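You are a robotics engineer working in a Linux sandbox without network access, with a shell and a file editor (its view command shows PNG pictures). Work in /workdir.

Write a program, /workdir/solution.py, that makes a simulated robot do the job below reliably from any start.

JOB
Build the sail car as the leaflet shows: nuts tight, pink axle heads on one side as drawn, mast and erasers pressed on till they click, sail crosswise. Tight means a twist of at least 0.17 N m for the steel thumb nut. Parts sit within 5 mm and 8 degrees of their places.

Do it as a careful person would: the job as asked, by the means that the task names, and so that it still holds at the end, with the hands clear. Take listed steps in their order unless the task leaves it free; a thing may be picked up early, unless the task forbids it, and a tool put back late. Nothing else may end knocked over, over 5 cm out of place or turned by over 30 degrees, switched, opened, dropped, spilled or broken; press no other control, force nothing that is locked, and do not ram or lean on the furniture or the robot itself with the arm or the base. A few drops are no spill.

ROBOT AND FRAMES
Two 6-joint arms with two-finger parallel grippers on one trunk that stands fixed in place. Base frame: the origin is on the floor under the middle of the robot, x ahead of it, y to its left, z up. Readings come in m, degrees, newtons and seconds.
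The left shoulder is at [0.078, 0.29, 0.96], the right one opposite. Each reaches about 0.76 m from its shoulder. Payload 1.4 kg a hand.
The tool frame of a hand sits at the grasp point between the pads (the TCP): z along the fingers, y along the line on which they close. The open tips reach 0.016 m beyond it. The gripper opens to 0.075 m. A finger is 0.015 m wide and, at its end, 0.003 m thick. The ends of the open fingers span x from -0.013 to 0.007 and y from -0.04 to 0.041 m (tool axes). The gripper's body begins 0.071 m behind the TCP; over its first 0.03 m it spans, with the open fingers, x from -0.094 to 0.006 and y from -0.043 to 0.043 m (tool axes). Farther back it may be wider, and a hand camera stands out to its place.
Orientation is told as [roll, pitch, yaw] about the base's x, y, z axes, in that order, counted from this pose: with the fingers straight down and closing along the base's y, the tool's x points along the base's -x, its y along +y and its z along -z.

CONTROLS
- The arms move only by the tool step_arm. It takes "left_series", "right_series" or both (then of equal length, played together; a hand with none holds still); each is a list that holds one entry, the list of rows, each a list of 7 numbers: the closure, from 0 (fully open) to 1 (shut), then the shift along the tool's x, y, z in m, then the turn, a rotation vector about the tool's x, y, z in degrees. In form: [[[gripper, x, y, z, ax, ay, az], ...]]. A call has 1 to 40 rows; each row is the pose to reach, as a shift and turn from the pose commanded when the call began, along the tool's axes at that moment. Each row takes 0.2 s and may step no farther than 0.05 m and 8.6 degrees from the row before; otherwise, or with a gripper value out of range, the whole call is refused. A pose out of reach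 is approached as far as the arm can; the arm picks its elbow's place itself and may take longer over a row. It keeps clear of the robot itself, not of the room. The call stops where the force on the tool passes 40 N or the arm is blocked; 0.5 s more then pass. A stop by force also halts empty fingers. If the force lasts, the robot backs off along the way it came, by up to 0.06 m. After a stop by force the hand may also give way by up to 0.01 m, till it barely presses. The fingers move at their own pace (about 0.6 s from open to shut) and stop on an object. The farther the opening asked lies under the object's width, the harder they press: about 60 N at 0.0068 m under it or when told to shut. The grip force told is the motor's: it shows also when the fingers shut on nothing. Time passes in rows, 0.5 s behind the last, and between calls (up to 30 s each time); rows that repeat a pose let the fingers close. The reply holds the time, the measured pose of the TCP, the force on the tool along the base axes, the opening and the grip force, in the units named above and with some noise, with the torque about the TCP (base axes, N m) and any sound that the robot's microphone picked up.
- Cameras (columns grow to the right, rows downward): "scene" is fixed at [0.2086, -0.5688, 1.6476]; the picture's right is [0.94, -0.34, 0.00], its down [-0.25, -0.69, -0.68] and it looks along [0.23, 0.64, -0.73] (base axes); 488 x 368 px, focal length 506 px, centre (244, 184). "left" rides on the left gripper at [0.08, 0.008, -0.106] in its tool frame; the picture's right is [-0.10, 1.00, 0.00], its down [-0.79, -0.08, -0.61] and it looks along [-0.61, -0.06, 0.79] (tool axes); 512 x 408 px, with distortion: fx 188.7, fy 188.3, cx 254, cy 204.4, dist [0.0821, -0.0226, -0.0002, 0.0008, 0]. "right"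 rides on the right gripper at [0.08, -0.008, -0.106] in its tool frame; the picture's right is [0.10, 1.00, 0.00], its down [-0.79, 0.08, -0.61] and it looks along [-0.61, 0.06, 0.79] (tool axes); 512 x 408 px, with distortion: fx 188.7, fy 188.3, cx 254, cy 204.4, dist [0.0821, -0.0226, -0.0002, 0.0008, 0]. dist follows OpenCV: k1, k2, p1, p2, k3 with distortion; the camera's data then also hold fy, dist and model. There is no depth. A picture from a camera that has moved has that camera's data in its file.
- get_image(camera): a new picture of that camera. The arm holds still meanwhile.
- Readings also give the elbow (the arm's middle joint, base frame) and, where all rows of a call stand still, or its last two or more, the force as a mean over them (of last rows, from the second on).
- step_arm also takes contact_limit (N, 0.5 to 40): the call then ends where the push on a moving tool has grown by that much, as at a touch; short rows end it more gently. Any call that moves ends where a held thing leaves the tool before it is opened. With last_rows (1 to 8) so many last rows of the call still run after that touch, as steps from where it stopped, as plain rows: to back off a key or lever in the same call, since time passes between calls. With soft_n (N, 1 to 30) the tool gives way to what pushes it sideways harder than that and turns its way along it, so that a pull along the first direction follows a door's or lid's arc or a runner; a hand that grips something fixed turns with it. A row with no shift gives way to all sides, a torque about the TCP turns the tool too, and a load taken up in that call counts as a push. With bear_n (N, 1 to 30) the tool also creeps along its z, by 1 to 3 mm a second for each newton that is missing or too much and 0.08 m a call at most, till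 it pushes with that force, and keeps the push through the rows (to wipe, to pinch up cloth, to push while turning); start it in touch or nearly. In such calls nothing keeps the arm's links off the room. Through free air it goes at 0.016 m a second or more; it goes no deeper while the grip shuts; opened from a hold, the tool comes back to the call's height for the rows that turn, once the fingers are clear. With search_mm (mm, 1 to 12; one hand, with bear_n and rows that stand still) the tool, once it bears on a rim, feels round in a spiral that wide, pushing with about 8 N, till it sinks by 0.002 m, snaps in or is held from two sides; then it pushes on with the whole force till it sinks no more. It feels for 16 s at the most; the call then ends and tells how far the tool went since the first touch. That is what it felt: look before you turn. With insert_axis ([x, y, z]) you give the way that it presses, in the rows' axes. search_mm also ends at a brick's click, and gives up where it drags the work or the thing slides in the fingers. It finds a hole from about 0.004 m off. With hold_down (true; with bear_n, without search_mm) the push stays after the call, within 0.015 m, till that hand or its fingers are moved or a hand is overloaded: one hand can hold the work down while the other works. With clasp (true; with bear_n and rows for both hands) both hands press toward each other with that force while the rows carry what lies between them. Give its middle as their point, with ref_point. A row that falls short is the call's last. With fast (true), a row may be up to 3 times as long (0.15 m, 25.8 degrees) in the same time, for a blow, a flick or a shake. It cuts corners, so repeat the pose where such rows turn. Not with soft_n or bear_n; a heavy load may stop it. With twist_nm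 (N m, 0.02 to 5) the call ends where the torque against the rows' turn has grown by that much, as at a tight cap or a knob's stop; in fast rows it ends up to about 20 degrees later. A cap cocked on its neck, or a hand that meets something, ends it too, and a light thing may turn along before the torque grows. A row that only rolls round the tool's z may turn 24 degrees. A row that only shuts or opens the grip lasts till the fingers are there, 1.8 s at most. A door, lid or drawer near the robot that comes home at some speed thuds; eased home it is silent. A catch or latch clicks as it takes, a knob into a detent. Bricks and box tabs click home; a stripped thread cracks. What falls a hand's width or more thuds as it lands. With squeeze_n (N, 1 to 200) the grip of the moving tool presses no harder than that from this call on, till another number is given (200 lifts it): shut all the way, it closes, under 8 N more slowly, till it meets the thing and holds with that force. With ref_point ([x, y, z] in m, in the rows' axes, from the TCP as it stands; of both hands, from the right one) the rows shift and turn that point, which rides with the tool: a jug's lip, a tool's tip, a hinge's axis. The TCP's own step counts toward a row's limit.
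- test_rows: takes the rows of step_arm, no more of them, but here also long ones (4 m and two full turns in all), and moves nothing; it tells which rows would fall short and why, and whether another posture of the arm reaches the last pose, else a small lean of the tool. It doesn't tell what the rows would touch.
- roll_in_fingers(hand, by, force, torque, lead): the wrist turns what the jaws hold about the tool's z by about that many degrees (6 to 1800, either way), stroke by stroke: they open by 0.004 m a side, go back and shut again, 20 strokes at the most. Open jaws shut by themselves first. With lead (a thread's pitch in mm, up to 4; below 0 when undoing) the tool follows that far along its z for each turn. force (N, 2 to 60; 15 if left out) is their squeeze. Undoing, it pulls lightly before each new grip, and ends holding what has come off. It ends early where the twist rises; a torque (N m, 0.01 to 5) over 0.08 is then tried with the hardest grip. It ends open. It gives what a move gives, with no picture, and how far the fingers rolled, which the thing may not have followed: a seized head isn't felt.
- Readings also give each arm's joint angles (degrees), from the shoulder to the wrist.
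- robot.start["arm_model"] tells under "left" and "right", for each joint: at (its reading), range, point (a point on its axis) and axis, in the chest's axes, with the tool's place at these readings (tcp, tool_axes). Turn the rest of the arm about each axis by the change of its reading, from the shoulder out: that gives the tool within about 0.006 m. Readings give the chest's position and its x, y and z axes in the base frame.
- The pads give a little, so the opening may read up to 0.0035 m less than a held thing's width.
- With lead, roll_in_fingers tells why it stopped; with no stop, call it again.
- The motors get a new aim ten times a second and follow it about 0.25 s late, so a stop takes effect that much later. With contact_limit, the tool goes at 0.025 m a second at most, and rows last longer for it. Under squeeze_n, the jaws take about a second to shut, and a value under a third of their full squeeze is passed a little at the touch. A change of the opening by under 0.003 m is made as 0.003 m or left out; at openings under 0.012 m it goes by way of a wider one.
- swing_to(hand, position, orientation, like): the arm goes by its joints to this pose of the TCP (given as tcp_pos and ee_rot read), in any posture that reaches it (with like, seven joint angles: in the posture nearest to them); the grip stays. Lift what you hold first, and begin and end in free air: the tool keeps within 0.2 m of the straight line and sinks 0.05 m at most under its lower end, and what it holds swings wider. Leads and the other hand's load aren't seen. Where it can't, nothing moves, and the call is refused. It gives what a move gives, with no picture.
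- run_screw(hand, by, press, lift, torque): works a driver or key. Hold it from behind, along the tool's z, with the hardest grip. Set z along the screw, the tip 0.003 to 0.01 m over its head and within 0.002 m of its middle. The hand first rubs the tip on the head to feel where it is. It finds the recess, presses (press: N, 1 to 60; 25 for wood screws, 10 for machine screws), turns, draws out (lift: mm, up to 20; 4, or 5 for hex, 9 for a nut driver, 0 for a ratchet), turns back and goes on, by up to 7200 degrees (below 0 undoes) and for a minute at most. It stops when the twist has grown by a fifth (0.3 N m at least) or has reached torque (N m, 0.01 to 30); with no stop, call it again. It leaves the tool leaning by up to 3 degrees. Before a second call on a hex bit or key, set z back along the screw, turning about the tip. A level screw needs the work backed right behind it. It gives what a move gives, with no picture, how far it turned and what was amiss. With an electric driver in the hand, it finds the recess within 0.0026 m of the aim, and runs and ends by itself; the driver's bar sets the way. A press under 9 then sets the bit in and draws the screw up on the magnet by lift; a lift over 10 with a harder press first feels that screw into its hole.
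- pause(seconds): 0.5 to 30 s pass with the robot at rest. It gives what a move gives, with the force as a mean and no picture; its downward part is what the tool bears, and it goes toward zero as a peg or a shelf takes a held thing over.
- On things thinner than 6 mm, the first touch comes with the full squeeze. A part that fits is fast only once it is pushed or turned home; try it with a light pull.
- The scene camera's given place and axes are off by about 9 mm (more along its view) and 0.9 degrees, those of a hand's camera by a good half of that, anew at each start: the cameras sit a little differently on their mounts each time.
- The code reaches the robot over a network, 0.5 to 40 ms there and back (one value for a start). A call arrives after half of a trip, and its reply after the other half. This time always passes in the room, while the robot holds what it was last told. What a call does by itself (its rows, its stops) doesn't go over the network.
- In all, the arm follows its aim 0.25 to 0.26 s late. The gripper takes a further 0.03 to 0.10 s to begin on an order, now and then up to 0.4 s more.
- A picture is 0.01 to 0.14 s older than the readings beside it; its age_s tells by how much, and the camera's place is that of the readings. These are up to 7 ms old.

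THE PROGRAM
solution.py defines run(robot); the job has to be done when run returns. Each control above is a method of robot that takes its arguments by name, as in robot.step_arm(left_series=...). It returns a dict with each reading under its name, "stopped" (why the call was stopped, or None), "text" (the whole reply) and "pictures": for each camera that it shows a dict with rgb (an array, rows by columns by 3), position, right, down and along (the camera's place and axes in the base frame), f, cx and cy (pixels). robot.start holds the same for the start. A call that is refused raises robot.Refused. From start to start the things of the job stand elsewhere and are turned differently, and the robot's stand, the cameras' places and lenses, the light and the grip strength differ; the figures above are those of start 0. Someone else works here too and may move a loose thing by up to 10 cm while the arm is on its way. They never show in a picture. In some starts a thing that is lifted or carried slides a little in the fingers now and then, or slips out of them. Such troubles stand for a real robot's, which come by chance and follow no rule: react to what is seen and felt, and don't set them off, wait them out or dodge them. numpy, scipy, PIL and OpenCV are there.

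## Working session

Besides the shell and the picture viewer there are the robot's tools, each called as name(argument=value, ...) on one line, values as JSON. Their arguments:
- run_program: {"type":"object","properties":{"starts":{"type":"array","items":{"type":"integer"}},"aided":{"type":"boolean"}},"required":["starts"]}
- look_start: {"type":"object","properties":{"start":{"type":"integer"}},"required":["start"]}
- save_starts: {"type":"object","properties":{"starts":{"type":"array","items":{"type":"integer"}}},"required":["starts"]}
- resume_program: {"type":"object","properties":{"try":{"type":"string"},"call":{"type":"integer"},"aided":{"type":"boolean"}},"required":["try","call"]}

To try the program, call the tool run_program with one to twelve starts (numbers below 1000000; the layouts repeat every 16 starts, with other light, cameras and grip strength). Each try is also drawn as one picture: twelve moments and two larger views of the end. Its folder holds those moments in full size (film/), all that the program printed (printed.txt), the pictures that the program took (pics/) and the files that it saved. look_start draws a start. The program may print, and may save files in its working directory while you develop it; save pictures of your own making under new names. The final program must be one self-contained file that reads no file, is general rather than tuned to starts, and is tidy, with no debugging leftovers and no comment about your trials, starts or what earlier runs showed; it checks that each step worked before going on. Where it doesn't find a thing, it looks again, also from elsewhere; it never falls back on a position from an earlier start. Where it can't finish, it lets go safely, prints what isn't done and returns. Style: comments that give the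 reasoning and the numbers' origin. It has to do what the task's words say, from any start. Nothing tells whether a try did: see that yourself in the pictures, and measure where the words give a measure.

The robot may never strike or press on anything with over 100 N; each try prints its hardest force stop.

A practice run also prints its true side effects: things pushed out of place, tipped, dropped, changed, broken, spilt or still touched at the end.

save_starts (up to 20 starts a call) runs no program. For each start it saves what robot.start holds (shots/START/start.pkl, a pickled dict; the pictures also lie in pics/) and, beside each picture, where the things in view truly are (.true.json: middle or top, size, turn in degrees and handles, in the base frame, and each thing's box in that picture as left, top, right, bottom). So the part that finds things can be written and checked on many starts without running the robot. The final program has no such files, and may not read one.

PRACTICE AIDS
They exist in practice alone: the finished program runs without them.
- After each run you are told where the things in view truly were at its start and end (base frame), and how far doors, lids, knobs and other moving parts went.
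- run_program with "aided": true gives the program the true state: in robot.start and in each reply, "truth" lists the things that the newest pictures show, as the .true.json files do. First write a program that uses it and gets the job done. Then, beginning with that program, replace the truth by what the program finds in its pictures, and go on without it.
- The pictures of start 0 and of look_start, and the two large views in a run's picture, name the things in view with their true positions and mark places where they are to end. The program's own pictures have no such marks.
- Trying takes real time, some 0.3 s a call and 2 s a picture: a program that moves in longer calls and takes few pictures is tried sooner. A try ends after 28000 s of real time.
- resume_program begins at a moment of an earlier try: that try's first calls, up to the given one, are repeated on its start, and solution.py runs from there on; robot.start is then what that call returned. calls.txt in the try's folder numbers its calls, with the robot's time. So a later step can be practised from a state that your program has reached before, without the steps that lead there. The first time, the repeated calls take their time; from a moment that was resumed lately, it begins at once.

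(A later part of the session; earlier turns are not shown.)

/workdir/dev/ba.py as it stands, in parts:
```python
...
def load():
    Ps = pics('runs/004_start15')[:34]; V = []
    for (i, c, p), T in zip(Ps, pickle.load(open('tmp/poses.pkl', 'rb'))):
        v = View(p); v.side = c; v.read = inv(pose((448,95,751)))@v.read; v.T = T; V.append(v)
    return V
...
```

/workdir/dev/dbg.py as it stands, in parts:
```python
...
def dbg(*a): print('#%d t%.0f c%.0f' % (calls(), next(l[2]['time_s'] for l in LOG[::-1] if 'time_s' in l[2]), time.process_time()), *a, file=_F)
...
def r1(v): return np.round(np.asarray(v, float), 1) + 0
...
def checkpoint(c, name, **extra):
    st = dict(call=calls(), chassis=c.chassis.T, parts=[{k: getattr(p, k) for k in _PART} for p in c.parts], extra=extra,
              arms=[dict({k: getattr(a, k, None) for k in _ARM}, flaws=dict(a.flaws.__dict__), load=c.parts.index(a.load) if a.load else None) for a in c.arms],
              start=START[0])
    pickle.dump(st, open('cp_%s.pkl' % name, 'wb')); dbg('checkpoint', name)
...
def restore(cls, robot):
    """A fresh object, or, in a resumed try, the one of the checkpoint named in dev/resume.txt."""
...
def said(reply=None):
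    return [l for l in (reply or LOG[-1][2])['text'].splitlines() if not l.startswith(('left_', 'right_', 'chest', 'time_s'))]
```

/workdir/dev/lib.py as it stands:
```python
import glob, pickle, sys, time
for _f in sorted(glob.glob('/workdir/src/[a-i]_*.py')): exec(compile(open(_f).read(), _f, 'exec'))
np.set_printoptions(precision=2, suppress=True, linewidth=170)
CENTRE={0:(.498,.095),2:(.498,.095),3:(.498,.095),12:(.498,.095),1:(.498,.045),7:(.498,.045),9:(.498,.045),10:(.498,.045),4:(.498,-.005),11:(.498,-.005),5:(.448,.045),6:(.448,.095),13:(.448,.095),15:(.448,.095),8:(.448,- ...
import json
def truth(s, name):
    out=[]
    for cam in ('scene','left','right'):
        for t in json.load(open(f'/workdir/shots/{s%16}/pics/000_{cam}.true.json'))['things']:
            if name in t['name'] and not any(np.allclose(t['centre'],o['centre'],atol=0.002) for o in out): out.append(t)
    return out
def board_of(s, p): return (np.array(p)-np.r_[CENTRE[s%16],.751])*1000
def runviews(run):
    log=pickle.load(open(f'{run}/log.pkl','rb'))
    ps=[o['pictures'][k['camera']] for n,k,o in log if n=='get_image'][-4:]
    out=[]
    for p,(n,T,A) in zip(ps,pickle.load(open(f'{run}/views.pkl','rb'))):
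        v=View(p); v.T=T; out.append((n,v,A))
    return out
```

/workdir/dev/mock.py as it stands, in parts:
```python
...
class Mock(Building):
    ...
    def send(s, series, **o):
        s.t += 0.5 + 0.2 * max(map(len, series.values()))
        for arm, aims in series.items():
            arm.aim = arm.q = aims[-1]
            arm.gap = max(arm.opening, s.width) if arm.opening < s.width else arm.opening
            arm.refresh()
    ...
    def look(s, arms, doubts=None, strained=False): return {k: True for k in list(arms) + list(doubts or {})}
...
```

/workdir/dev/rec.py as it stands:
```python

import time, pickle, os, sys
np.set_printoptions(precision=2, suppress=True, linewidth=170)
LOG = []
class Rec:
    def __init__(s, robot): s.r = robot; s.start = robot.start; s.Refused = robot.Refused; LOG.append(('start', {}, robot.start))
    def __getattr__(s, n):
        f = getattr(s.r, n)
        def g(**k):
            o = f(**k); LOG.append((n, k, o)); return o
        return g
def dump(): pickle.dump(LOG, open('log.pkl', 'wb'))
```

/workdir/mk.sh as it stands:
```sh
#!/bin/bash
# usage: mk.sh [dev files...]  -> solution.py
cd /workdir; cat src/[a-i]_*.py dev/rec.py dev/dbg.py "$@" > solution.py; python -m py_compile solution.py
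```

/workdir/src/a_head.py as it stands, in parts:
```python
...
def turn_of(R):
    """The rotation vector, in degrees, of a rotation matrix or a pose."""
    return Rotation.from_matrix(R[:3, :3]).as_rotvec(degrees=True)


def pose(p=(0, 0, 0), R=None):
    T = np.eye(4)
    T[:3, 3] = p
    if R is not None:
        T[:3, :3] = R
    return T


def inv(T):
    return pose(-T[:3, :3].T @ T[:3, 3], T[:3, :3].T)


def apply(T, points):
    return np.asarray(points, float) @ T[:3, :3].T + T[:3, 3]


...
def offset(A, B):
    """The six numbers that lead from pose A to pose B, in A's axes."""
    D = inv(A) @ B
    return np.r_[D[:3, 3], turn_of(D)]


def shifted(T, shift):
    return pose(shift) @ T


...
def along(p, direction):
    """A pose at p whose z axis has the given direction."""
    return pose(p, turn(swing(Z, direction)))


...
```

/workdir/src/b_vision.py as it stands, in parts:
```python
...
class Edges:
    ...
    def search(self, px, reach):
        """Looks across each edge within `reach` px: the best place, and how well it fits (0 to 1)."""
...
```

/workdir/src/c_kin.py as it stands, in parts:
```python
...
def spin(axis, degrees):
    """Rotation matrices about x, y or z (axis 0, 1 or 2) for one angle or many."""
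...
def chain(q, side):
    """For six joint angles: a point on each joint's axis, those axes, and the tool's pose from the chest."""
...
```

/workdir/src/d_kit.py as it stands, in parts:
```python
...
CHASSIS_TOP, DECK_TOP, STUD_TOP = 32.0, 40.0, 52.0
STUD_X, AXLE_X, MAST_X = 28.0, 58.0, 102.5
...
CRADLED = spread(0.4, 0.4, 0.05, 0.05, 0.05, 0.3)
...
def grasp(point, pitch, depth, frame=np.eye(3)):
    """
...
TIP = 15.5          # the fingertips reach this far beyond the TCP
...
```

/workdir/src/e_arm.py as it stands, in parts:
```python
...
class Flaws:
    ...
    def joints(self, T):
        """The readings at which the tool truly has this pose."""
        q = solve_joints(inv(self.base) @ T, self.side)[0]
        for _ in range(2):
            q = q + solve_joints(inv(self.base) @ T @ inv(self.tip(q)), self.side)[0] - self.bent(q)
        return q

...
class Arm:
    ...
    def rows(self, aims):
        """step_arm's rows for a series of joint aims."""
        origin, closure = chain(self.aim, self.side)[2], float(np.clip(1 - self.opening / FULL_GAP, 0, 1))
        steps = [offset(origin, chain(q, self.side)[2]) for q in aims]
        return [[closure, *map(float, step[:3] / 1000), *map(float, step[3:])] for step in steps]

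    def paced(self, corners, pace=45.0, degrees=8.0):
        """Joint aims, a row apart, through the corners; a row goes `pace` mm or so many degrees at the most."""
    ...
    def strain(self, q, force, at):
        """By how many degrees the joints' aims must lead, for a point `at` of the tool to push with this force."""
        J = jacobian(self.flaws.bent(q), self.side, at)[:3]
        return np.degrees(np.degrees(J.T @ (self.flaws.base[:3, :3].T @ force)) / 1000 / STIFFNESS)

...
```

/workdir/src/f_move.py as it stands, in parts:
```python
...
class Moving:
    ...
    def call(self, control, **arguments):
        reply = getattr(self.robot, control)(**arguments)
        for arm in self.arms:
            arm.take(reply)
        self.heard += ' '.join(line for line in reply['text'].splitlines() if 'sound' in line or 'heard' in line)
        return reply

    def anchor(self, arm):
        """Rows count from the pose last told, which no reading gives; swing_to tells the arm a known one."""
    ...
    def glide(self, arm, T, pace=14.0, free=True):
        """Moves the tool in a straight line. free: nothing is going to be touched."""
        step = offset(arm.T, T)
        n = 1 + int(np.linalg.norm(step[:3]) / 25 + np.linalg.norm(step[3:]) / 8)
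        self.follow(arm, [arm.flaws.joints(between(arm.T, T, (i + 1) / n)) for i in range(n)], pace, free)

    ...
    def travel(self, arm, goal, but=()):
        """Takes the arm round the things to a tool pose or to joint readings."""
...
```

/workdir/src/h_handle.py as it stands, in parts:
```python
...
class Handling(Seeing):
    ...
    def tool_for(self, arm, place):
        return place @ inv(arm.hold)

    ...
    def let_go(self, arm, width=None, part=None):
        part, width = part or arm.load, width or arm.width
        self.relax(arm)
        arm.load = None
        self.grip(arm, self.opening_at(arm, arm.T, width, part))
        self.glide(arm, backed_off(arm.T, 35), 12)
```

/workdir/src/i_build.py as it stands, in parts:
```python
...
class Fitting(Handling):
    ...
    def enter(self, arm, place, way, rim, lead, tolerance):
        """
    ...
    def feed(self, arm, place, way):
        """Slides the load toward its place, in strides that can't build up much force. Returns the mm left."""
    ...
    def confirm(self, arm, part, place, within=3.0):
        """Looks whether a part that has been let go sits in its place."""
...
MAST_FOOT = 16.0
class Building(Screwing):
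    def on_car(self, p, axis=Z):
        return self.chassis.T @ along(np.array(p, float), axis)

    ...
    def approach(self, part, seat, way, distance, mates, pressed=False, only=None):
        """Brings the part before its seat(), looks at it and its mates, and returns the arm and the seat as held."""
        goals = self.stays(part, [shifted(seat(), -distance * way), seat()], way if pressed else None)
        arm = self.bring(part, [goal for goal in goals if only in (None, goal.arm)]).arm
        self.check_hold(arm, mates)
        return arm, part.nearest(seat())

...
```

View /workdir/tmp/v.png

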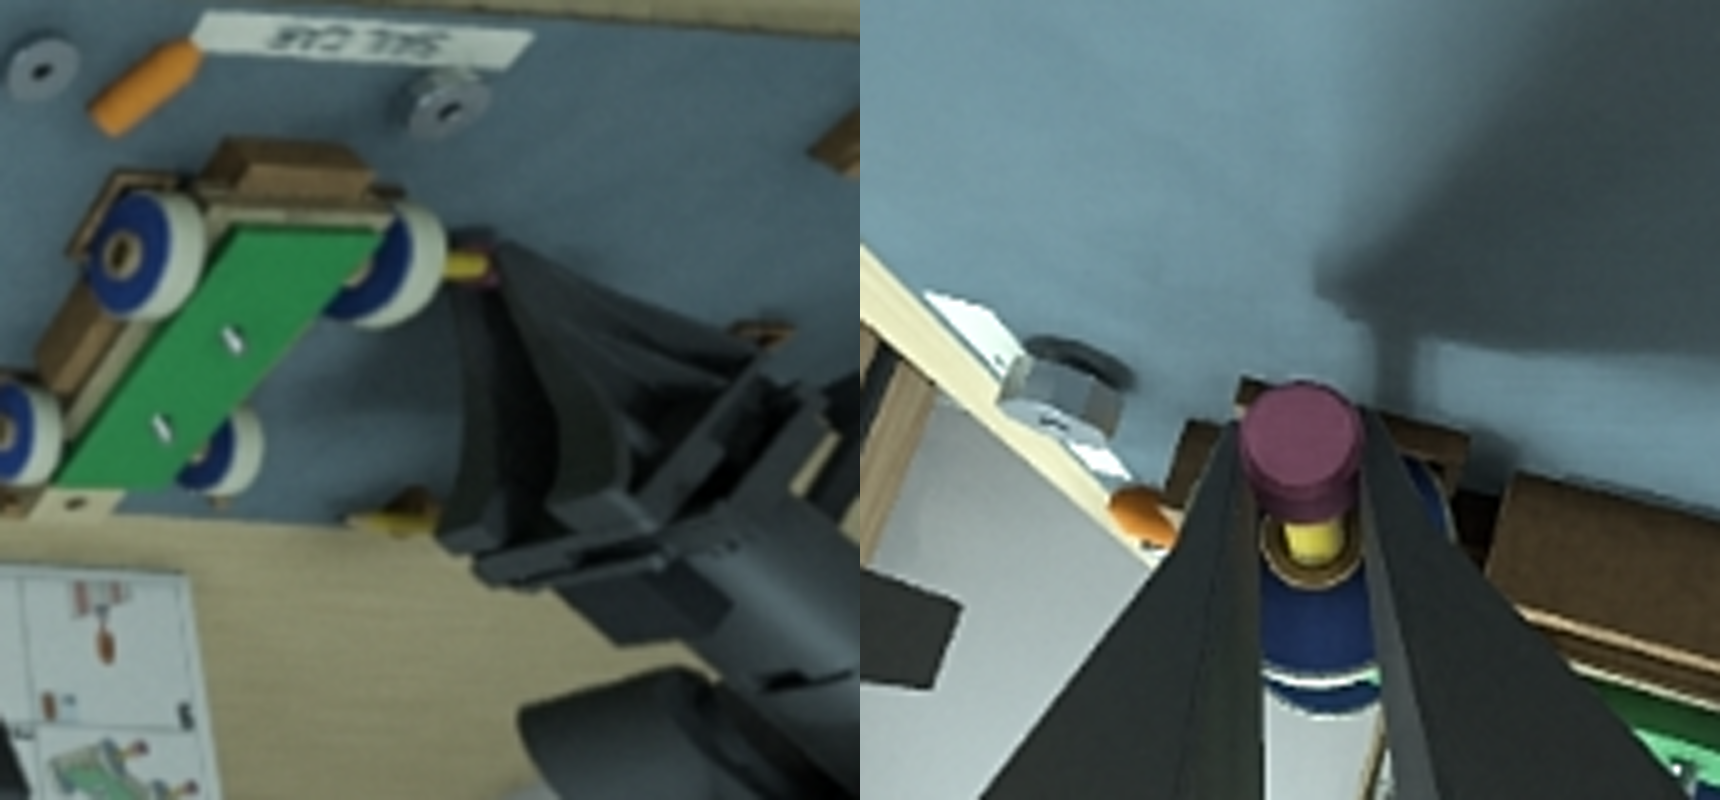

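```bash
cd /workdir && timeout 100 python - <<'E'
exec(open('dev/lib.py').read())
log=pickle.load(open('runs/014_start24/log.pkl','rb'))
for i in range(31,40):
    n,k,o=log[i]
    print(i,n,{a:b for a,b in k.items() if 'series' not in a}, np.array(k.get('right_series',[[[0]*7]]))[0][-1]*[1,1e3,1e3,1e3,1,1,1], o.get('time_s'), 'F',o['right_force'],o['right_ft_torque'],'p',o['right_tcp_pos'],o['right_ee_rot'])
print(log[38][2]['text']); print(log[38][2].keys())
E
cat runs/014_start24/calls.txt | tail -12
```

```text
31 step_arm {} [ 1.    6.59 -0.79  7.89  0.05 -0.14  0.16] 51.1 F [-1.5, -2.2, 0.0] [0.01, 0.0, 0.05] p [0.5499, -0.0044, 0.8644] [3.2, -39.5, 29.8]
32 step_arm {} [ 1.    7.62 -0.3   9.21 -0.09 -0.   -0.1 ] 52.3 F [-0.3, -0.3, 2.2] [-0.03, 0.07, 0.02] p [0.5507, -0.0043, 0.8552] [3.3, -39.6, 29.8]
33 step_arm {} [ 1.   -1.01  0.12 -0.82  0.16 -0.13  0.01] 53.1 F [2.6, 0.9, 4.3] [-0.04, 0.22, 0.09] p [0.5505, -0.0039, 0.8554] [3.2, -39.6, 29.9]
34 step_arm {} [ 1.   18.86  0.15  1.37 -0.17  3.89  0.15] 54.2 F [5.3, 3.6, 2.8] [-0.03, 0.06, 0.05] p [0.5501, -0.0043, 0.8551] [3.2, -39.6, 29.8]
35 step_arm {} [ 1.   23.06 -0.36  6.97 -0.01  3.95  0.21] 55.4 F [2.7, 1.4, 6.8] [-0.04, 0.07, 0.0] p [0.5497, -0.0045, 0.8537] [3.1, -39.2, 29.9]
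36 step_arm {} [ 1.   23.25 -0.42  8.04 -0.01  3.95  0.21] 56.5 F [1.3, 0.4, 8.9] [0.01, -0.01, 0.0] p [0.5491, -0.0052, 0.8524] [3.2, -39.1, 29.9]
37 step_arm {} [ 1.   22.75 -0.43  8.17 -0.01  3.95  0.21] 57.7 F [3.5, 1.9, 12.5] [-0.09, 0.04, 0.02] p [0.5487, -0.0053, 0.8516] [3.2, -39.0, 29.8]
38 step_arm {} [ 1.   22.01 -0.42  7.9  -0.01  3.95  0.21] 59.3 F [0.5, 0.7, 0.0] [0.06, -0.11, 0.01] p [0.5521, -0.0038, 0.8567] [3.2, -40.5, 29.8]
39 swing_to {'hand': 'right', 'position': [np.float64(0.5521), np.float64(-0.0038), np.float64(0.8567)], 'orientation': [np.float64(3.1999999999999966), np.float64(-40.5), np.float64(29.799999999999997)]} [0. 0. 0. 0. 0. 0. 0.] 60.1 F [-6.8, -4.4, -0.8] [0.08, -0.04, 0.05] p [0.5517, -0.0032, 0.8556] [3.2, -40.5, 29.8]
time_s: 59.3
left_tcp_pos: [0.3072, 0.3011, 0.9966]
left_ee_rot: [0.3, -5.0, 0.2]
left_force: [0.1, -0.3, 1.1]
left_ft_torque: [0.02, 0.01, -0.01]
left_finger_gap: 0.075
left_grasp_force: 0.1
left_joint angles: [-0.1, -0.3, 0.0, 100.5, 74.9, 90.3, 0.1]
left_elbow: [0.078, 0.3, 1.2239]
right_tcp_pos: [0.5521, -0.0038, 0.8567]
right_ee_rot: [3.2, -40.5, 29.8]
right_force: [0.5, 0.7, 0.0]
right_ft_torque: [0.06, -0.11, 0.01]
right_finger_gap: 0.0092
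right_grasp_force: 36.6
right_joint angles: [30.2, 46.4, 0.0, 74.5, 18.6, 87.0, 0.3]
right_elbow: [0.2421, -0.1941, 1.1421]
right joints allow a turn about the tool's z of: [120.0, -120.0]
chest position: [-0.0002, -0.0001, 0.9599]
chest axes: [[1.0, 0.0, 0.0], [0.0, 1.0, 0.0], [0.0, 0.0, 1.0]]
stops so far: 1
stopped in row 3 (right hand): the arm was blocked; the commanded pose is now the measured one
dict_keys(['stopped', 'text', 'time_s', 'left_tcp_pos', 'left_ee_rot', 'left_force', 'left_ft_torque', 'left_finger_gap', 'left_grasp_force', 'left_joint angles', 'left_elbow', 'right_tcp_pos', 'right_ee_rot', 'right_force', 'right_ft_torque', 'right_finger_gap', 'right_grasp_force', 'right_joint angles', 'right_elbow', "right joints allow a turn about the tool's z of", 'chest position', 'chest axes', 'stops so far', 'stopped in row 3 (right hand)', 'pictures'])
30 49.8 s step_arm
31 51.1 s step_arm
32 52.3 s step_arm
33 53.1 s step_arm
34 54.2 s step_arm
35 55.4 s step_arm
36 56.5 s step_arm
37 57.7 s step_arm
38 59.3 s step_arm
39 60.1 s swing_to
40 60.1 s get_image
41 60.2 s get_image
```

```bash
cd /workdir && cat > dev/e11.py <<'E'
def tr(c, arm, *names):
    o = c.robot.get_image(camera=arm.name)
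    for t in o.get('truth', []):
        if any(n in t['name'] for n in names): dbg('   TRUTH', t['name'], r1((np.array(t['centre']) - CEN[0]) * 1000), t.get('yaw'), t.get('tilt'))
CEN = [np.array([.448, -.005, .751])]
def raw(c, arm, aims, **k):
    o = c.call('step_arm', **{arm.name + '_series': [arm.rows(aims)]}, **k); arm.aim = aims[-1]
    dbg('RAW', k, 'F', o[arm.name + '_force'], 'p', r1(arm.load.p), r1(turn_of(arm.load.T @ inv(PLACE[0]))), 'lag', r1(arm.aim - arm.q))
    return o
PLACE = [0]
def run(robot):
    robot = Rec(robot)
    try:
        c, extra = restore(Building, robot)
        seat, rim = partial(c.on_car, (MAST_X, 0, MAST_FOOT)), CHASSIS_TOP - MAST_FOOT
        arm, place = c.approach(c.mast, seat, -Z, rim + 8, {c.chassis: CRADLED}, pressed=True)
        PLACE[0] = place
        c.enter(arm, place, -Z, rim, 0 * Z, 0.6)
        c.feed(arm, place, -Z)
        checkpoint(c, 'in')
        tr(c, arm, 'mast p', 'chassis')
        def axis(): return list(map(float, (arm.flaws.base @ chain(arm.aim, arm.side)[2])[:3, :3].T @ -Z))
        for f in (10, 20, 30):
            raw(c, arm, [arm.aim] * 20, bear_n=f, insert_axis=axis())
            tr(c, arm, 'mast p', 'chassis')
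            c.anchor(arm)
        raw(c, arm, [arm.aim] * 20, bear_n=25, search_mm=1, insert_axis=axis())
        tr(c, arm, 'mast p', 'chassis')
        c.anchor(arm)
        print('done')
    except Exception as e:
        dbg(traceback.format_exc()); print('FAILED', repr(e))
    finally:
        dump()
import traceback
E
./mk.sh dev/e11.py; echo runs/014_start24/cp_found.pkl > dev/resume.txt; grep checkpoint runs/014_start24/dbg.txt
```

```text
#15 t30 c13 checkpoint found
```

resume_program(try="014_start24", call=15, aided=true)

```text
start 24: the program ran to its end; ended at 71 s after 31 calls; force stops 0; side effects: car chassis tipped; sail car board is still touched; car mast is still touched; picture: runs/015_start24/film.png
truly, at the start (base frame, m): yellow axle pencil middle [0.328, 0.235, 0.768], turned -12.0 degrees; blue car wheel middle [0.448, 0.185, 0.776], turned 0.0 degrees; blue car wheel middle [0.423, -0.195, 0.776], turned 0.0 degrees; yellow axle pencil middle [0.568, 0.235, 0.768], turned -12.0 degrees; blue car wheel middle [0.448, 0.265, 0.776], turned 0.0 degrees; blue car wheel middle [0.423, -0.275, 0.776], turned 0.0 degrees; green car deck middle [0.333, -0.26, 0.763], turned 0.0 degrees; striped card sail middle [0.568, -0.28, 0.788], turned -90.0 degrees; white hub eraser middle [0.498, -0.195, 0.759], turned 90.0 degrees; white hub eraser middle [0.498, -0.275, 0.759], turned 90.0 degrees; steel thumb nut middle [0.303, 0.077, 0.758], turned 131.0 degrees; steel thumb nut middle [0.323, -0.12, 0.758], turned 90.0 degrees; purple mast pencil middle [0.568, -0.175, 0.832], turned -90.0 degrees; orange mast eraser middle [0.546, 0.073, 0.759], turned 158.0 degrees; car chassis middle [0.465, -0.005, 0.784], turned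 -90.0 degrees; sail car kit board middle [0.448, -0.005, 0.759], turned -90.0 degrees
truly, at the end (base frame, m): yellow axle pencil middle [0.328, 0.235, 0.768], turned -3.0 degrees; blue car wheel middle [0.423, -0.195, 0.776], turned 0.0 degrees; yellow axle pencil middle [0.568, 0.235, 0.768], turned -3.0 degrees; blue car wheel middle [0.423, -0.275, 0.776], turned 0.0 degrees; green car deck middle [0.333, -0.26, 0.763], turned 0.0 degrees; striped card sail middle [0.568, -0.28, 0.788], turned -90.0 degrees; white hub eraser middle [0.498, -0.195, 0.759], turned 90.0 degrees; white hub eraser middle [0.498, -0.275, 0.759], turned 90.0 degrees; steel thumb nut middle [0.323, -0.12, 0.758], turned 90.0 degrees; purple mast pencil middle [0.609, 0.063, 0.823], turned -63.0 degrees; orange mast eraser middle [0.546, 0.074, 0.759], turned 71.0 degrees; car chassis middle [0.501, 0.093, 0.8], turned -126.0 degrees; sail car leaflet middle [0.772, 0.038, 0.873], turned -102.0 degrees; sail car kit board middle [0.448, -0.005, 0.759], turned -90.0 degrees
done
```

```bash
cd /workdir && cut -c1-420 runs/015_start24/dbg.txt | tail -32
```

```text
#15 t30 c0 TAKE mast right cost 4.3 z src [ 0.63  0.11 -0.77] dst [ 0.56  0.32 -0.77] at [102.5   0.   16. ] g [-2.9  0.  82.2] q [30. 46. 77. 17. 87.  0.]
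#18 t35 c1 L1 r 0.87 n1603 x[ 0.5  1.6  0.3 -0.3  0.3  0.2] | mast 0.84 n144 x[-0.2  0.3  0.   0.   0.   0. ] p[ 119.9 -169.8    0. ] z[0. 0. 1.]
#19 t37 c1   home True [ 0.6 -0.2  1.2] [ 0.   0.  -0.2]
#21 t39 c1   home True [ 0.3  0.4 -0.6] [-0.1 -0.1  0.1]
#22 t40 c1   grip right 0 40 gap 9.2
#25 t44 c1 L2 r 0.85 n1198 x[-1.3 -2.1 -0.2  0.   0.  -0.3] | mast 0.78 n76 x[ 0.   0.3  0.1 -0.2 -1.7  0.3] p[105.1  -0.8  37.3] z[-0.02 -0.01  1.  ] | chassis 0.83 n353 x[-0.1 -0.1  0.   0.   0.   0.1] p[-0.1 -0.1  0. ] z[0. 0. 1.]
#30 t48 c1   home False [-0.9  0.2 -1. ] [-0.1  0.3  0. ]
#31 t49 c1   short r 12.8 [ 2.3  0.9 12.8] [ 0.3 -0.4  0. ] lag [0.1 0.5 0.3 0.  0.1 0. ] gap 9.2
#31 t49 c1   short r 12.8 [ 2.3  0.9 12.8] [ 0.3 -0.4  0. ] lag [0.1 0.5 0.3 0.  0.1 0. ] gap 9.2
#32 t50 c1   short r 2.4 [2.1 1.5 2.4] [ 0.3 -0.3  0.1] lag [ 0.1  0.5  0.8 -0.6  0.3  0.1] gap 9.2
#33 t51 c1   short r 2.5 [2.  1.6 2.5] [ 0.3 -0.3  0.1] lag [ 0.1  0.5  0.7 -0.6  0.3  0.1] gap 9.2
#33 t51 c1 checkpoint in
#34 t51 c1    TRUTH purple mast pencil [104.   1.  99.] -70.0 1
#34 t51 c1    TRUTH car chassis [17.  0. 33.] -90.0 0
#35 t56 c1 RAW {'bear_n': 10, 'insert_axis': [0.6317136648029827, -0.03899066128844923, 0.7742206236167274]} F [-4.5, -2.8, 11.0] p [116.4   8.3  15.5] [ 1.8 -3.   0.1] lag [ 0.   0.2 -1.1  4.6  0.2  0.2]
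#36 t56 c1    TRUTH purple mast pencil [112.   6.  99.] -74.0 8
#36 t56 c1    TRUTH car chassis [18.  0. 33.] -90.0 0
#38 t61 c1 RAW {'bear_n': 20, 'insert_axis': [0.6808759853272559, -0.03773106523633568, 0.7314261817304394]} F [3.2, 1.2, 6.9] p [169.4  40.5   9. ] [  8.1 -13.9   0.1] lag [-0.1 -4.4 -2.4 19.5 -0.3  0.1]
#39 t61 c1    TRUTH purple mast pencil [148.  27.  94.] -70.0 38
#39 t61 c1    TRUTH car chassis [36.  7. 82.] -85.0 30
#41 t66 c1 RAW {'bear_n': 30, 'insert_axis': [0.8252253351742114, -0.02540260247016819, 0.5642320922939009]} F [-0.4, 0.6, 4.4] p [206.4  63.6 -10.5] [ 13.2 -22.2   0. ] lag [ 0.  -7.3 -0.1 17.2 -0.1 -0.1]
#42 t66 c1    TRUTH purple mast pencil [168.  42.  75.] -68.0 63
#42 t66 c1    TRUTH car chassis [ 58.  31. 105.] -82.0 55
#44 t70 c1    said ['the right tool went since the first touch: [-0.0042, 0.0125, 0.0018]']
#44 t70 c1 RAW {'bear_n': 25, 'search_mm': 1, 'insert_axis': [0.9093239575310191, -0.020083393928736773, 0.4156038950111374]} F [-2.1, 0.3, 7.1] p [209.5  87.1  -9.6] [ 16.6 -24.3   2.5] lag [-0.7 -2.3  0.9  5.1  2.5 -0.2]
#45 t70 c1    TRUTH purple mast pencil [165.  61.  73.] -65.0 65
#45 t70 c1    TRUTH car chassis [53. 81. 77.] -92.0 67
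```

View /workdir/runs/015_start24/film.png

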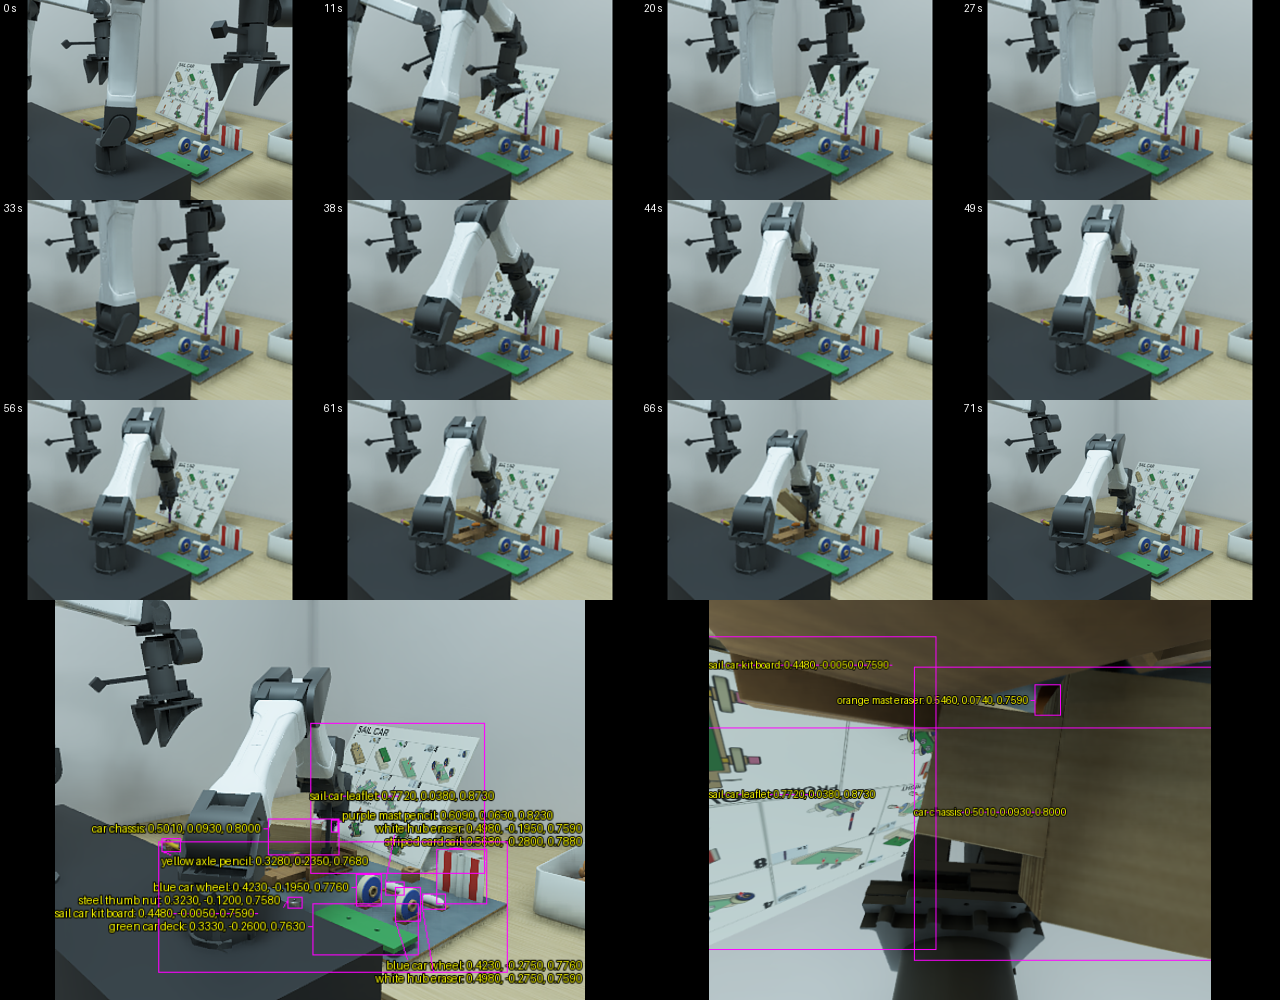

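```bash
cd /workdir && cat > dev/e12.py <<'E'
import traceback, re
def tr(c, arm, *names):
    o = c.robot.get_image(camera=arm.name)
    for t in o.get('truth', []):
        if any(n in t['name'] for n in names): dbg('   TRUTH', t['name'], r1((np.array(t['centre']) - CEN[0]) * 1000), t.get('yaw'), t.get('tilt'))
CEN = [np.array([.448, -.005, .751])]
def ramp(c, arm, T, at, forces, **k):
    q = arm.flaws.joints(T)
    aims = [q + arm.droop + arm.strain(q, -f * Z, at) for f in forces]
    o = c.call('step_arm', **{arm.name + '_series': [arm.rows(aims)]}, **k); arm.aim = aims[-1]
    m = re.search(r'stopped in row (\d+)', o['text']); n = int(m.group(1)) if m else len(aims)
    off = offset(chain(q, arm.side)[2], chain(aims[n - 1], arm.side)[2])
    dbg('RAMP', k, 'row', n, 'f %.1f' % forces[n - 1], 'off %.0f mm %.1f deg' % (np.linalg.norm(off[:3]), np.linalg.norm(off[3:])), 'lag', r1(aims[n - 1] - q), 'F', o[arm.name + '_force'], 'moved', r1(apply(arm.T, at) - apply(T, at)))
    if o['stopped']: c.anchor(arm)
    return o
def run(robot):
    robot = Rec(robot)
    try:
        c, extra = restore(Building, robot)
        arm = c.left
        arm.opening = 0
        for p, pitch, yaw in (((60, 150, 0), 10, 0), ((-120, 130, 0), 0, 90), ((60, 150, 0), 45, -10)):
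            T = grasp(np.array(p, float), pitch, 0, spin(2, yaw))
            dbg('POSE', p, pitch, yaw, r1(arm.flaws.joints(T)))
            c.travel(arm, shifted(T, 30 * Z)); c.look([arm])
            c.glide(arm, shifted(T, -2 * Z), 6, free=False)
            T = arm.T
            ramp(c, arm, T, TIP * Z, np.linspace(1, 36, 36))
            c.send({arm: arm.paced([arm.aim, arm.flaws.joints(T) + arm.droop], 20)})
            if pitch != 45: c.glide(arm, shifted(T, 30 * Z))
        ramp(c, arm, T, TIP * Z, np.r_[np.linspace(2, 10, 5), 10, 22, 22, 22, 22], fast=True)
        c.send({arm: arm.paced([arm.aim, arm.flaws.joints(T) + arm.droop], 20)})
        ramp(c, arm, T, TIP * Z, np.r_[np.linspace(2, 10, 5), 10, 22, 22, 10, 5], fast=True)
        c.send({arm: arm.paced([arm.aim, arm.flaws.joints(T) + arm.droop], 20)})
        ramp(c, arm, T, TIP * Z, np.linspace(2.5, 22, 9), bear_n=10)
        c.anchor(arm)
        c.glide(arm, shifted(T, 30 * Z))
        arm = c.right
        T, at = arm.T, arm.hold[:3, 3]
        T = c.tool_for(arm, along(np.array([MAST_X, 0, arm.load.p[2]]), Z) @ pose(R=spin(2, offset(np.eye(4), arm.load.T)[5])))
        ramp(c, arm, T, at, np.r_[np.linspace(1, 12, 12), np.linspace(12.3, 18, 20)])
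        tr(c, arm, 'mast p', 'chassis')
        print('done')
    except Exception as e:
        dbg(traceback.format_exc()); print('FAILED', repr(e))
    finally:
        dump()
E
./mk.sh dev/e12.py; echo runs/015_start24/cp_in.pkl > dev/resume.txt; head -3 runs/015_start24/calls.txt;  tail -3 runs/015_start24/calls.txt
```

```text
1 0.9 s swing_to
2 1.7 s swing_to
3 3.4 s step_arm
44 70.4 s step_arm
45 70.4 s get_image
46 71.2 s swing_to
```

resume_program(try="015_start24", call=33, aided=true)

```text
start 24: the program ran to its end; ended at 121 s after 31 calls; force stops 0; side effects: car mast is still touched; picture: runs/016_start24/film.png
truly, at the start (base frame, m): yellow axle pencil middle [0.328, 0.235, 0.768], turned -12.0 degrees; blue car wheel middle [0.448, 0.185, 0.776], turned 0.0 degrees; blue car wheel middle [0.423, -0.195, 0.776], turned 0.0 degrees; yellow axle pencil middle [0.568, 0.235, 0.768], turned -12.0 degrees; blue car wheel middle [0.448, 0.265, 0.776], turned 0.0 degrees; blue car wheel middle [0.423, -0.275, 0.776], turned 0.0 degrees; green car deck middle [0.333, -0.26, 0.763], turned 0.0 degrees; striped card sail middle [0.568, -0.28, 0.788], turned -90.0 degrees; white hub eraser middle [0.498, -0.195, 0.759], turned 90.0 degrees; white hub eraser middle [0.498, -0.275, 0.759], turned 90.0 degrees; steel thumb nut middle [0.303, 0.077, 0.758], turned 131.0 degrees; steel thumb nut middle [0.323, -0.12, 0.758], turned 90.0 degrees; purple mast pencil middle [0.568, -0.175, 0.832], turned -90.0 degrees; orange mast eraser middle [0.546, 0.073, 0.759], turned 158.0 degrees; car chassis middle [0.465, -0.005, 0.784], turned -90.0 degrees; sail car kit board middle [0.448, -0.005, 0.759], turned -90.0 degrees
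truly, at the end (base frame, m): yellow axle pencil middle [0.328, 0.235, 0.768], turned -13.0 degrees; blue car wheel middle [0.448, 0.185, 0.776], turned 0.0 degrees; blue car wheel middle [0.423, -0.195, 0.776], turned 0.0 degrees; yellow axle pencil middle [0.568, 0.235, 0.768], turned -13.0 degrees; blue car wheel middle [0.448, 0.265, 0.776], turned 0.0 degrees; blue car wheel middle [0.423, -0.275, 0.776], turned 0.0 degrees; green car deck middle [0.333, -0.26, 0.763], turned 0.0 degrees; striped card sail middle [0.568, -0.28, 0.788], turned -90.0 degrees; white hub eraser middle [0.498, -0.195, 0.759], turned 90.0 degrees; white hub eraser middle [0.498, -0.275, 0.759], turned 90.0 degrees; steel thumb nut middle [0.323, -0.12, 0.758], turned 90.0 degrees; purple mast pencil middle [0.554, -0.004, 0.852], turned -72.0 degrees; orange mast eraser middle [0.546, 0.073, 0.759], turned 158.0 degrees; car chassis middle [0.466, -0.005, 0.784], turned -90.0 degrees; sail car kit board middle [0.448, -0.005, 0.759], turned -90.0 degrees; sail car leaflet middle [0.772, 0.038, 0.873], turned -102.0 degrees
done
```

```bash
cd /workdir && cut -c1-300 runs/016_start24/dbg.txt | tail -42
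```

```text
#33 t51 c0 POSE (60, 150, 0) 10 0 [19.  59.4 63.4 50.  94.9 20.4]
#35 t54 c1 L1 l 0.70 n1818 x[-1.3 -0.6 -0.6  0.1 -0.1 -0.2]
#37 t64 c1    said ['stops so far: 1', 'stopped in row 36 (left hand): the arm was blocked (hand on something outside); the commanded pose is now the measured one']
#37 t64 c1 RAMP {} row 36 f 36.0 off 139 mm 18.4 deg lag [ 0.  12.4  5.6  0.4  0.8 -0.1] F [4.2, -0.7, 2.7] moved [-2.1 -1.7  0.1]
#38 t64 c1    said ['stops so far: 1']
#39 t65 c1    said ['stops so far: 1']
#40 t67 c1    said ['stops so far: 1']
#40 t67 c1 POSE (-120, 130, 0) 0 90 [ 25.6  27.1 125.   30.4  91.8 117.2]
#41 t70 c1    said ['stops so far: 1']
#42 t70 c1 L2 l 0.71 n1136 x[-1.7 -1.   0.4  0.1 -0.3 -0.2]
#43 t72 c1    said ['stops so far: 1']
#44 t80 c1    said ['stops so far: 1']
#44 t80 c1 RAMP {} row 36 f 36.0 off 99 mm 18.3 deg lag [0.  7.9 4.6 3.8 8.3 0.1] F [0.6, -0.2, 33.8] moved [-6.3  7.1 -5.6]
#45 t82 c1    said ['stops so far: 1']
#46 t83 c1    said ['stops so far: 1']
#46 t83 c1 POSE (60, 150, 0) 45 -10 [ 21.7  38.8 117.8 -18.6  99.6  10.4]
#47 t88 c1    said ['stops so far: 1']
#48 t88 c1 L3 l 0.71 n1236 x[-0.2  0.  -0.1  0.1  0.1  0. ]
#49 t90 c1    said ['stops so far: 1']
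#50 t97 c1    said ['stops so far: 2', 'stopped in row 35 (left hand): the arm was blocked (hand on something outside); the commanded pose is now the measured one']
#50 t97 c1 RAMP {} row 35 f 35.0 off 260 mm 49.4 deg lag [ 0.1 11.7  7.5 30.2 -2.8  0. ] F [-5.1, 2.1, 6.8] moved [ 3.  -0.8 -0.8]
#51 t98 c1    said ['stops so far: 2']
#52 t99 c1    said ['stops so far: 2']
#53 t102 c1    said ['stops so far: 3', 'stopped in row 10 (left hand): the arm was blocked (hand on something outside); the commanded pose is now the measured one']
#53 t102 c1 RAMP {'fast': True} row 10 f 22.0 off 170 mm 31.1 deg lag [ 0.1  7.4  4.7 19.  -1.8  0. ] F [0.1, 0.1, -0.2] moved [ 5.2 -1.6  2.8]
#54 t102 c1    said ['stops so far: 3']
#55 t103 c1    said ['stops so far: 3']
#56 t106 c1    said ['stops so far: 3']
#56 t106 c1 RAMP {'fast': True} row 10 f 5.0 off 40 mm 7.1 deg lag [ 0.   1.7  1.   4.4 -0.4  0. ] F [2.9, -0.6, 3.0] moved [ 0.8  0.6 -0.7]
#57 t107 c1    said ['stops so far: 3']
#58 t110 c1    said ['stops so far: 4', 'stopped in row 9 (left hand): the arm was blocked (hand on something outside); the commanded pose is now the measured one']
#58 t110 c1 RAMP {'bear_n': 10} row 9 f 22.0 off 170 mm 31.1 deg lag [ 0.1  7.4  4.7 19.  -1.8  0. ] F [0.1, -0.5, -1.1] moved [10.2 -1.4  2.4]
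#59 t111 c1    said ['stops so far: 4']
#60 t112 c1    said ['stops so far: 4']
#61 t113 c1    said ['stops so far: 4']
#62 t120 c1    said ['stops so far: 5', 'stopped in row 32 (right hand): the arm was blocked; the commanded pose is now the measured one']
#62 t120 c1 RAMP {} row 32 f 18.0 off 139 mm 23.8 deg lag [ 0.   7.   4.6 12.1 -0.2  0. ] F [-0.7, -0.3, 0.1] moved [5.  1.7 0.7]
#63 t121 c1    said ['stops so far: 5']
#64 t121 c2    TRUTH purple mast pencil [106.   1. 101.] -72.0 2
#64 t121 c2    TRUTH car chassis [18.  0. 33.] -90.0 0
```

```bash
cd /workdir && python - <<'E'
s=open('dev/e12.py').read()
a=s.index("        arm = c.left"); b=s.index("        print('done')")
s=s[:a]+'''        arm = c.right
        at = arm.hold[:3, 3]
        T = c.tool_for(arm, along(np.array([MAST_X, 0, arm.load.p[2]]), Z) @ pose(R=spin(2, offset(np.eye(4), arm.load.T)[5])))
        for peak in (14, 18, 22, 26, 30, 34):
            n = int(peak / 3)
            o = ramp(c, arm, T, at, np.r_[np.linspace(1, peak, n), [peak] * 5, np.linspace(peak, 3, n)])
            dbg(said(o), r1(arm.load.p))
            tr(c, arm, 'mast p', 'chassis')
            if 'click' in o['text']: break
        c.send({arm: arm.paced([arm.aim, arm.flaws.joints(T) + arm.droop], 20)})
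        checkpoint(c, 'pressed')
        c.let_go(arm)
        tr(c, arm, 'mast p', 'chassis')
        c.confirm(arm, c.mast, c.on_car((MAST_X, 0, MAST_FOOT)))
'''+s[b:]
open('dev/e13.py','w').write(s)
E
./mk.sh dev/e13.py
```

```text
(no output)
```

resume_program(try="015_start24", call=33, aided=true)

```text
start 24: the program ran to its end; ended at 79 s after 20 calls; force stops 0; side effects: none; picture: runs/017_start24/film.png
truly, at the start (base frame, m): yellow axle pencil middle [0.328, 0.235, 0.768], turned -12.0 degrees; blue car wheel middle [0.448, 0.185, 0.776], turned 0.0 degrees; blue car wheel middle [0.423, -0.195, 0.776], turned 0.0 degrees; yellow axle pencil middle [0.568, 0.235, 0.768], turned -12.0 degrees; blue car wheel middle [0.448, 0.265, 0.776], turned 0.0 degrees; blue car wheel middle [0.423, -0.275, 0.776], turned 0.0 degrees; green car deck middle [0.333, -0.26, 0.763], turned 0.0 degrees; striped card sail middle [0.568, -0.28, 0.788], turned -90.0 degrees; white hub eraser middle [0.498, -0.195, 0.759], turned 90.0 degrees; white hub eraser middle [0.498, -0.275, 0.759], turned 90.0 degrees; steel thumb nut middle [0.303, 0.077, 0.758], turned 131.0 degrees; steel thumb nut middle [0.323, -0.12, 0.758], turned 90.0 degrees; purple mast pencil middle [0.568, -0.175, 0.832], turned -90.0 degrees; orange mast eraser middle [0.546, 0.073, 0.759], turned 158.0 degrees; car chassis middle [0.465, -0.005, 0.784], turned -90.0 degrees; sail car kit board middle [0.448, -0.005, 0.759], turned -90.0 degrees
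truly, at the end (base frame, m): yellow axle pencil middle [0.328, 0.235, 0.768], turned -13.0 degrees; blue car wheel middle [0.448, 0.185, 0.776], turned 0.0 degrees; blue car wheel middle [0.423, -0.195, 0.776], turned 0.0 degrees; yellow axle pencil middle [0.568, 0.235, 0.768], turned -13.0 degrees; blue car wheel middle [0.448, 0.265, 0.776], turned 0.0 degrees; blue car wheel middle [0.423, -0.275, 0.776], turned 0.0 degrees; green car deck middle [0.333, -0.26, 0.763], turned 0.0 degrees; striped card sail middle [0.568, -0.28, 0.788], turned -90.0 degrees; white hub eraser middle [0.498, -0.195, 0.759], turned 90.0 degrees; white hub eraser middle [0.498, -0.275, 0.759], turned 90.0 degrees; steel thumb nut middle [0.303, 0.077, 0.758], turned 131.0 degrees; steel thumb nut middle [0.323, -0.12, 0.758], turned 90.0 degrees; purple mast pencil middle [0.551, -0.005, 0.849], turned -71.0 degrees; orange mast eraser middle [0.546, 0.073, 0.759], turned 158.0 degrees; car chassis middle [0.465, -0.005, 0.784], turned -90.0 degrees; sail car kit board middle [0.448, -0.005, 0.759], turned -90.0 degrees
done
```

```bash
cd /workdir && cut -c1-300 runs/017_start24/dbg.txt | tail -42
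```

```text
#34 t54 c0 RAMP {} row 13 f 3.0 off 24 mm 4.0 deg lag [ 0.   1.1  0.8  2.1 -0.1  0. ] F [-7.8, -5.5, -0.6] moved [ 1.1 -0.2 -0.4]
#34 t54 c0 ["right joints allow a turn about the tool's z of: [120.0, -120.0]"] [103.6  -0.2  17.9]
#35 t54 c0    TRUTH purple mast pencil [103.   1.  99.] -71.0 1
#35 t54 c0    TRUTH car chassis [17.  0. 33.] -90.0 0
#36 t58 c0    said ['heard: snap']
#36 t58 c0 RAMP {} row 17 f 3.0 off 24 mm 4.0 deg lag [ 0.   1.1  0.8  2.1 -0.1  0. ] F [7.9, 3.4, 0.6] moved [ 0.4  0.2 -1. ]
#36 t58 c0 ["right joints allow a turn about the tool's z of: [120.0, -120.0]", 'heard: snap'] [102.9   0.2  17.3]
#37 t58 c0    TRUTH purple mast pencil [103.   0.  98.] -71.0 0
#37 t58 c0    TRUTH car chassis [17.  0. 33.] -90.0 0
#38 t63 c0 RAMP {} row 19 f 3.0 off 24 mm 4.0 deg lag [ 0.   1.1  0.8  2.1 -0.1  0. ] F [-6.7, -4.2, 1.8] moved [ 0.7 -1.8 -1.8]
#38 t63 c0 ["right joints allow a turn about the tool's z of: [120.0, -120.0]"] [103.2  -1.8  16.6]
#39 t63 c0    TRUTH purple mast pencil [103.   0.  98.] -71.0 0
#39 t63 c0    TRUTH car chassis [17.  0. 33.] -90.0 0
#40 t68 c0 RAMP {} row 21 f 3.0 off 24 mm 4.0 deg lag [ 0.   1.1  0.8  2.1 -0.1  0. ] F [-7.9, -4.5, 0.4] moved [-0.2  0.  -2.3]
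#40 t68 c0 ["right joints allow a turn about the tool's z of: [120.0, -120.0]"] [102.3   0.   16.1]
#41 t68 c0    TRUTH purple mast pencil [103.   0.  98.] -71.0 0
#41 t68 c0    TRUTH car chassis [17.  0. 33.] -90.0 0
#42 t71 c0    said ['stops so far: 1', 'stopped in row 13 (right hand): the arm was blocked; the commanded pose is now the measured one']
#42 t71 c0 RAMP {} row 13 f 30.0 off 222 mm 39.6 deg lag [ 0.1 11.8  7.7 20.1 -0.3  0. ] F [-3.9, -2.5, 1.4] moved [ 2.2  0.5 -1.6]
#43 t72 c0    said ['stops so far: 1']
#43 t72 c0 ["right joints allow a turn about the tool's z of: [120.0, -120.0]", 'stops so far: 1', 'stopped in row 13 (right hand): the arm was blocked; the commanded pose is now the measured one'] [104.6   0.9  17.2]
#44 t72 c0    TRUTH purple mast pencil [103.   0.  98.] -71.0 0
#44 t72 c0    TRUTH car chassis [18.  0. 33.] -90.0 0
#45 t74 c0    said ['stops so far: 2', 'stopped in row 12 (right hand): the arm was blocked; the commanded pose is now the measured one']
#45 t74 c0 RAMP {} row 12 f 34.0 off 248 mm 44.9 deg lag [ 0.1 13.3  8.7 22.8 -0.3  0. ] F [-4.5, -2.8, 0.8] moved [ 1.8  1.2 -1.6]
#46 t75 c0    said ['stops so far: 2']
#46 t75 c0 ["right joints allow a turn about the tool's z of: [120.0, -120.0]", 'stops so far: 2', 'stopped in row 12 (right hand): the arm was blocked; the commanded pose is now the measured one'] [105.    0.7  17.7]
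#47 t75 c0    TRUTH purple mast pencil [104.   1.  98.] -71.0 0
#47 t75 c0    TRUTH car chassis [18.  0. 33.] -90.0 0
#48 t76 c0    said ['stops so far: 2']
#48 t76 c0 checkpoint pressed
#49 t77 c0    said ['stops so far: 2']
#50 t78 c0    said ['stops so far: 2']
#50 t78 c0   grip right 28.0 gap 28.3
#51 t79 c0    said ['stops so far: 2']
#52 t79 c0    TRUTH purple mast pencil [103.   0.  98.] -71.0 0
#52 t79 c0    TRUTH car chassis [17.  0. 33.] -90.0 0
#53 t79 c1 L1 r 0.84 n1370 x[ 0.8  0.2  1.   0.1  0.1 -0.1] | mast 0.77 n146 x[ 0.4  0.1  1.1 -0.1  0.1  0. ] p[102.6   0.   17.1] z[0. 0. 1.]
```

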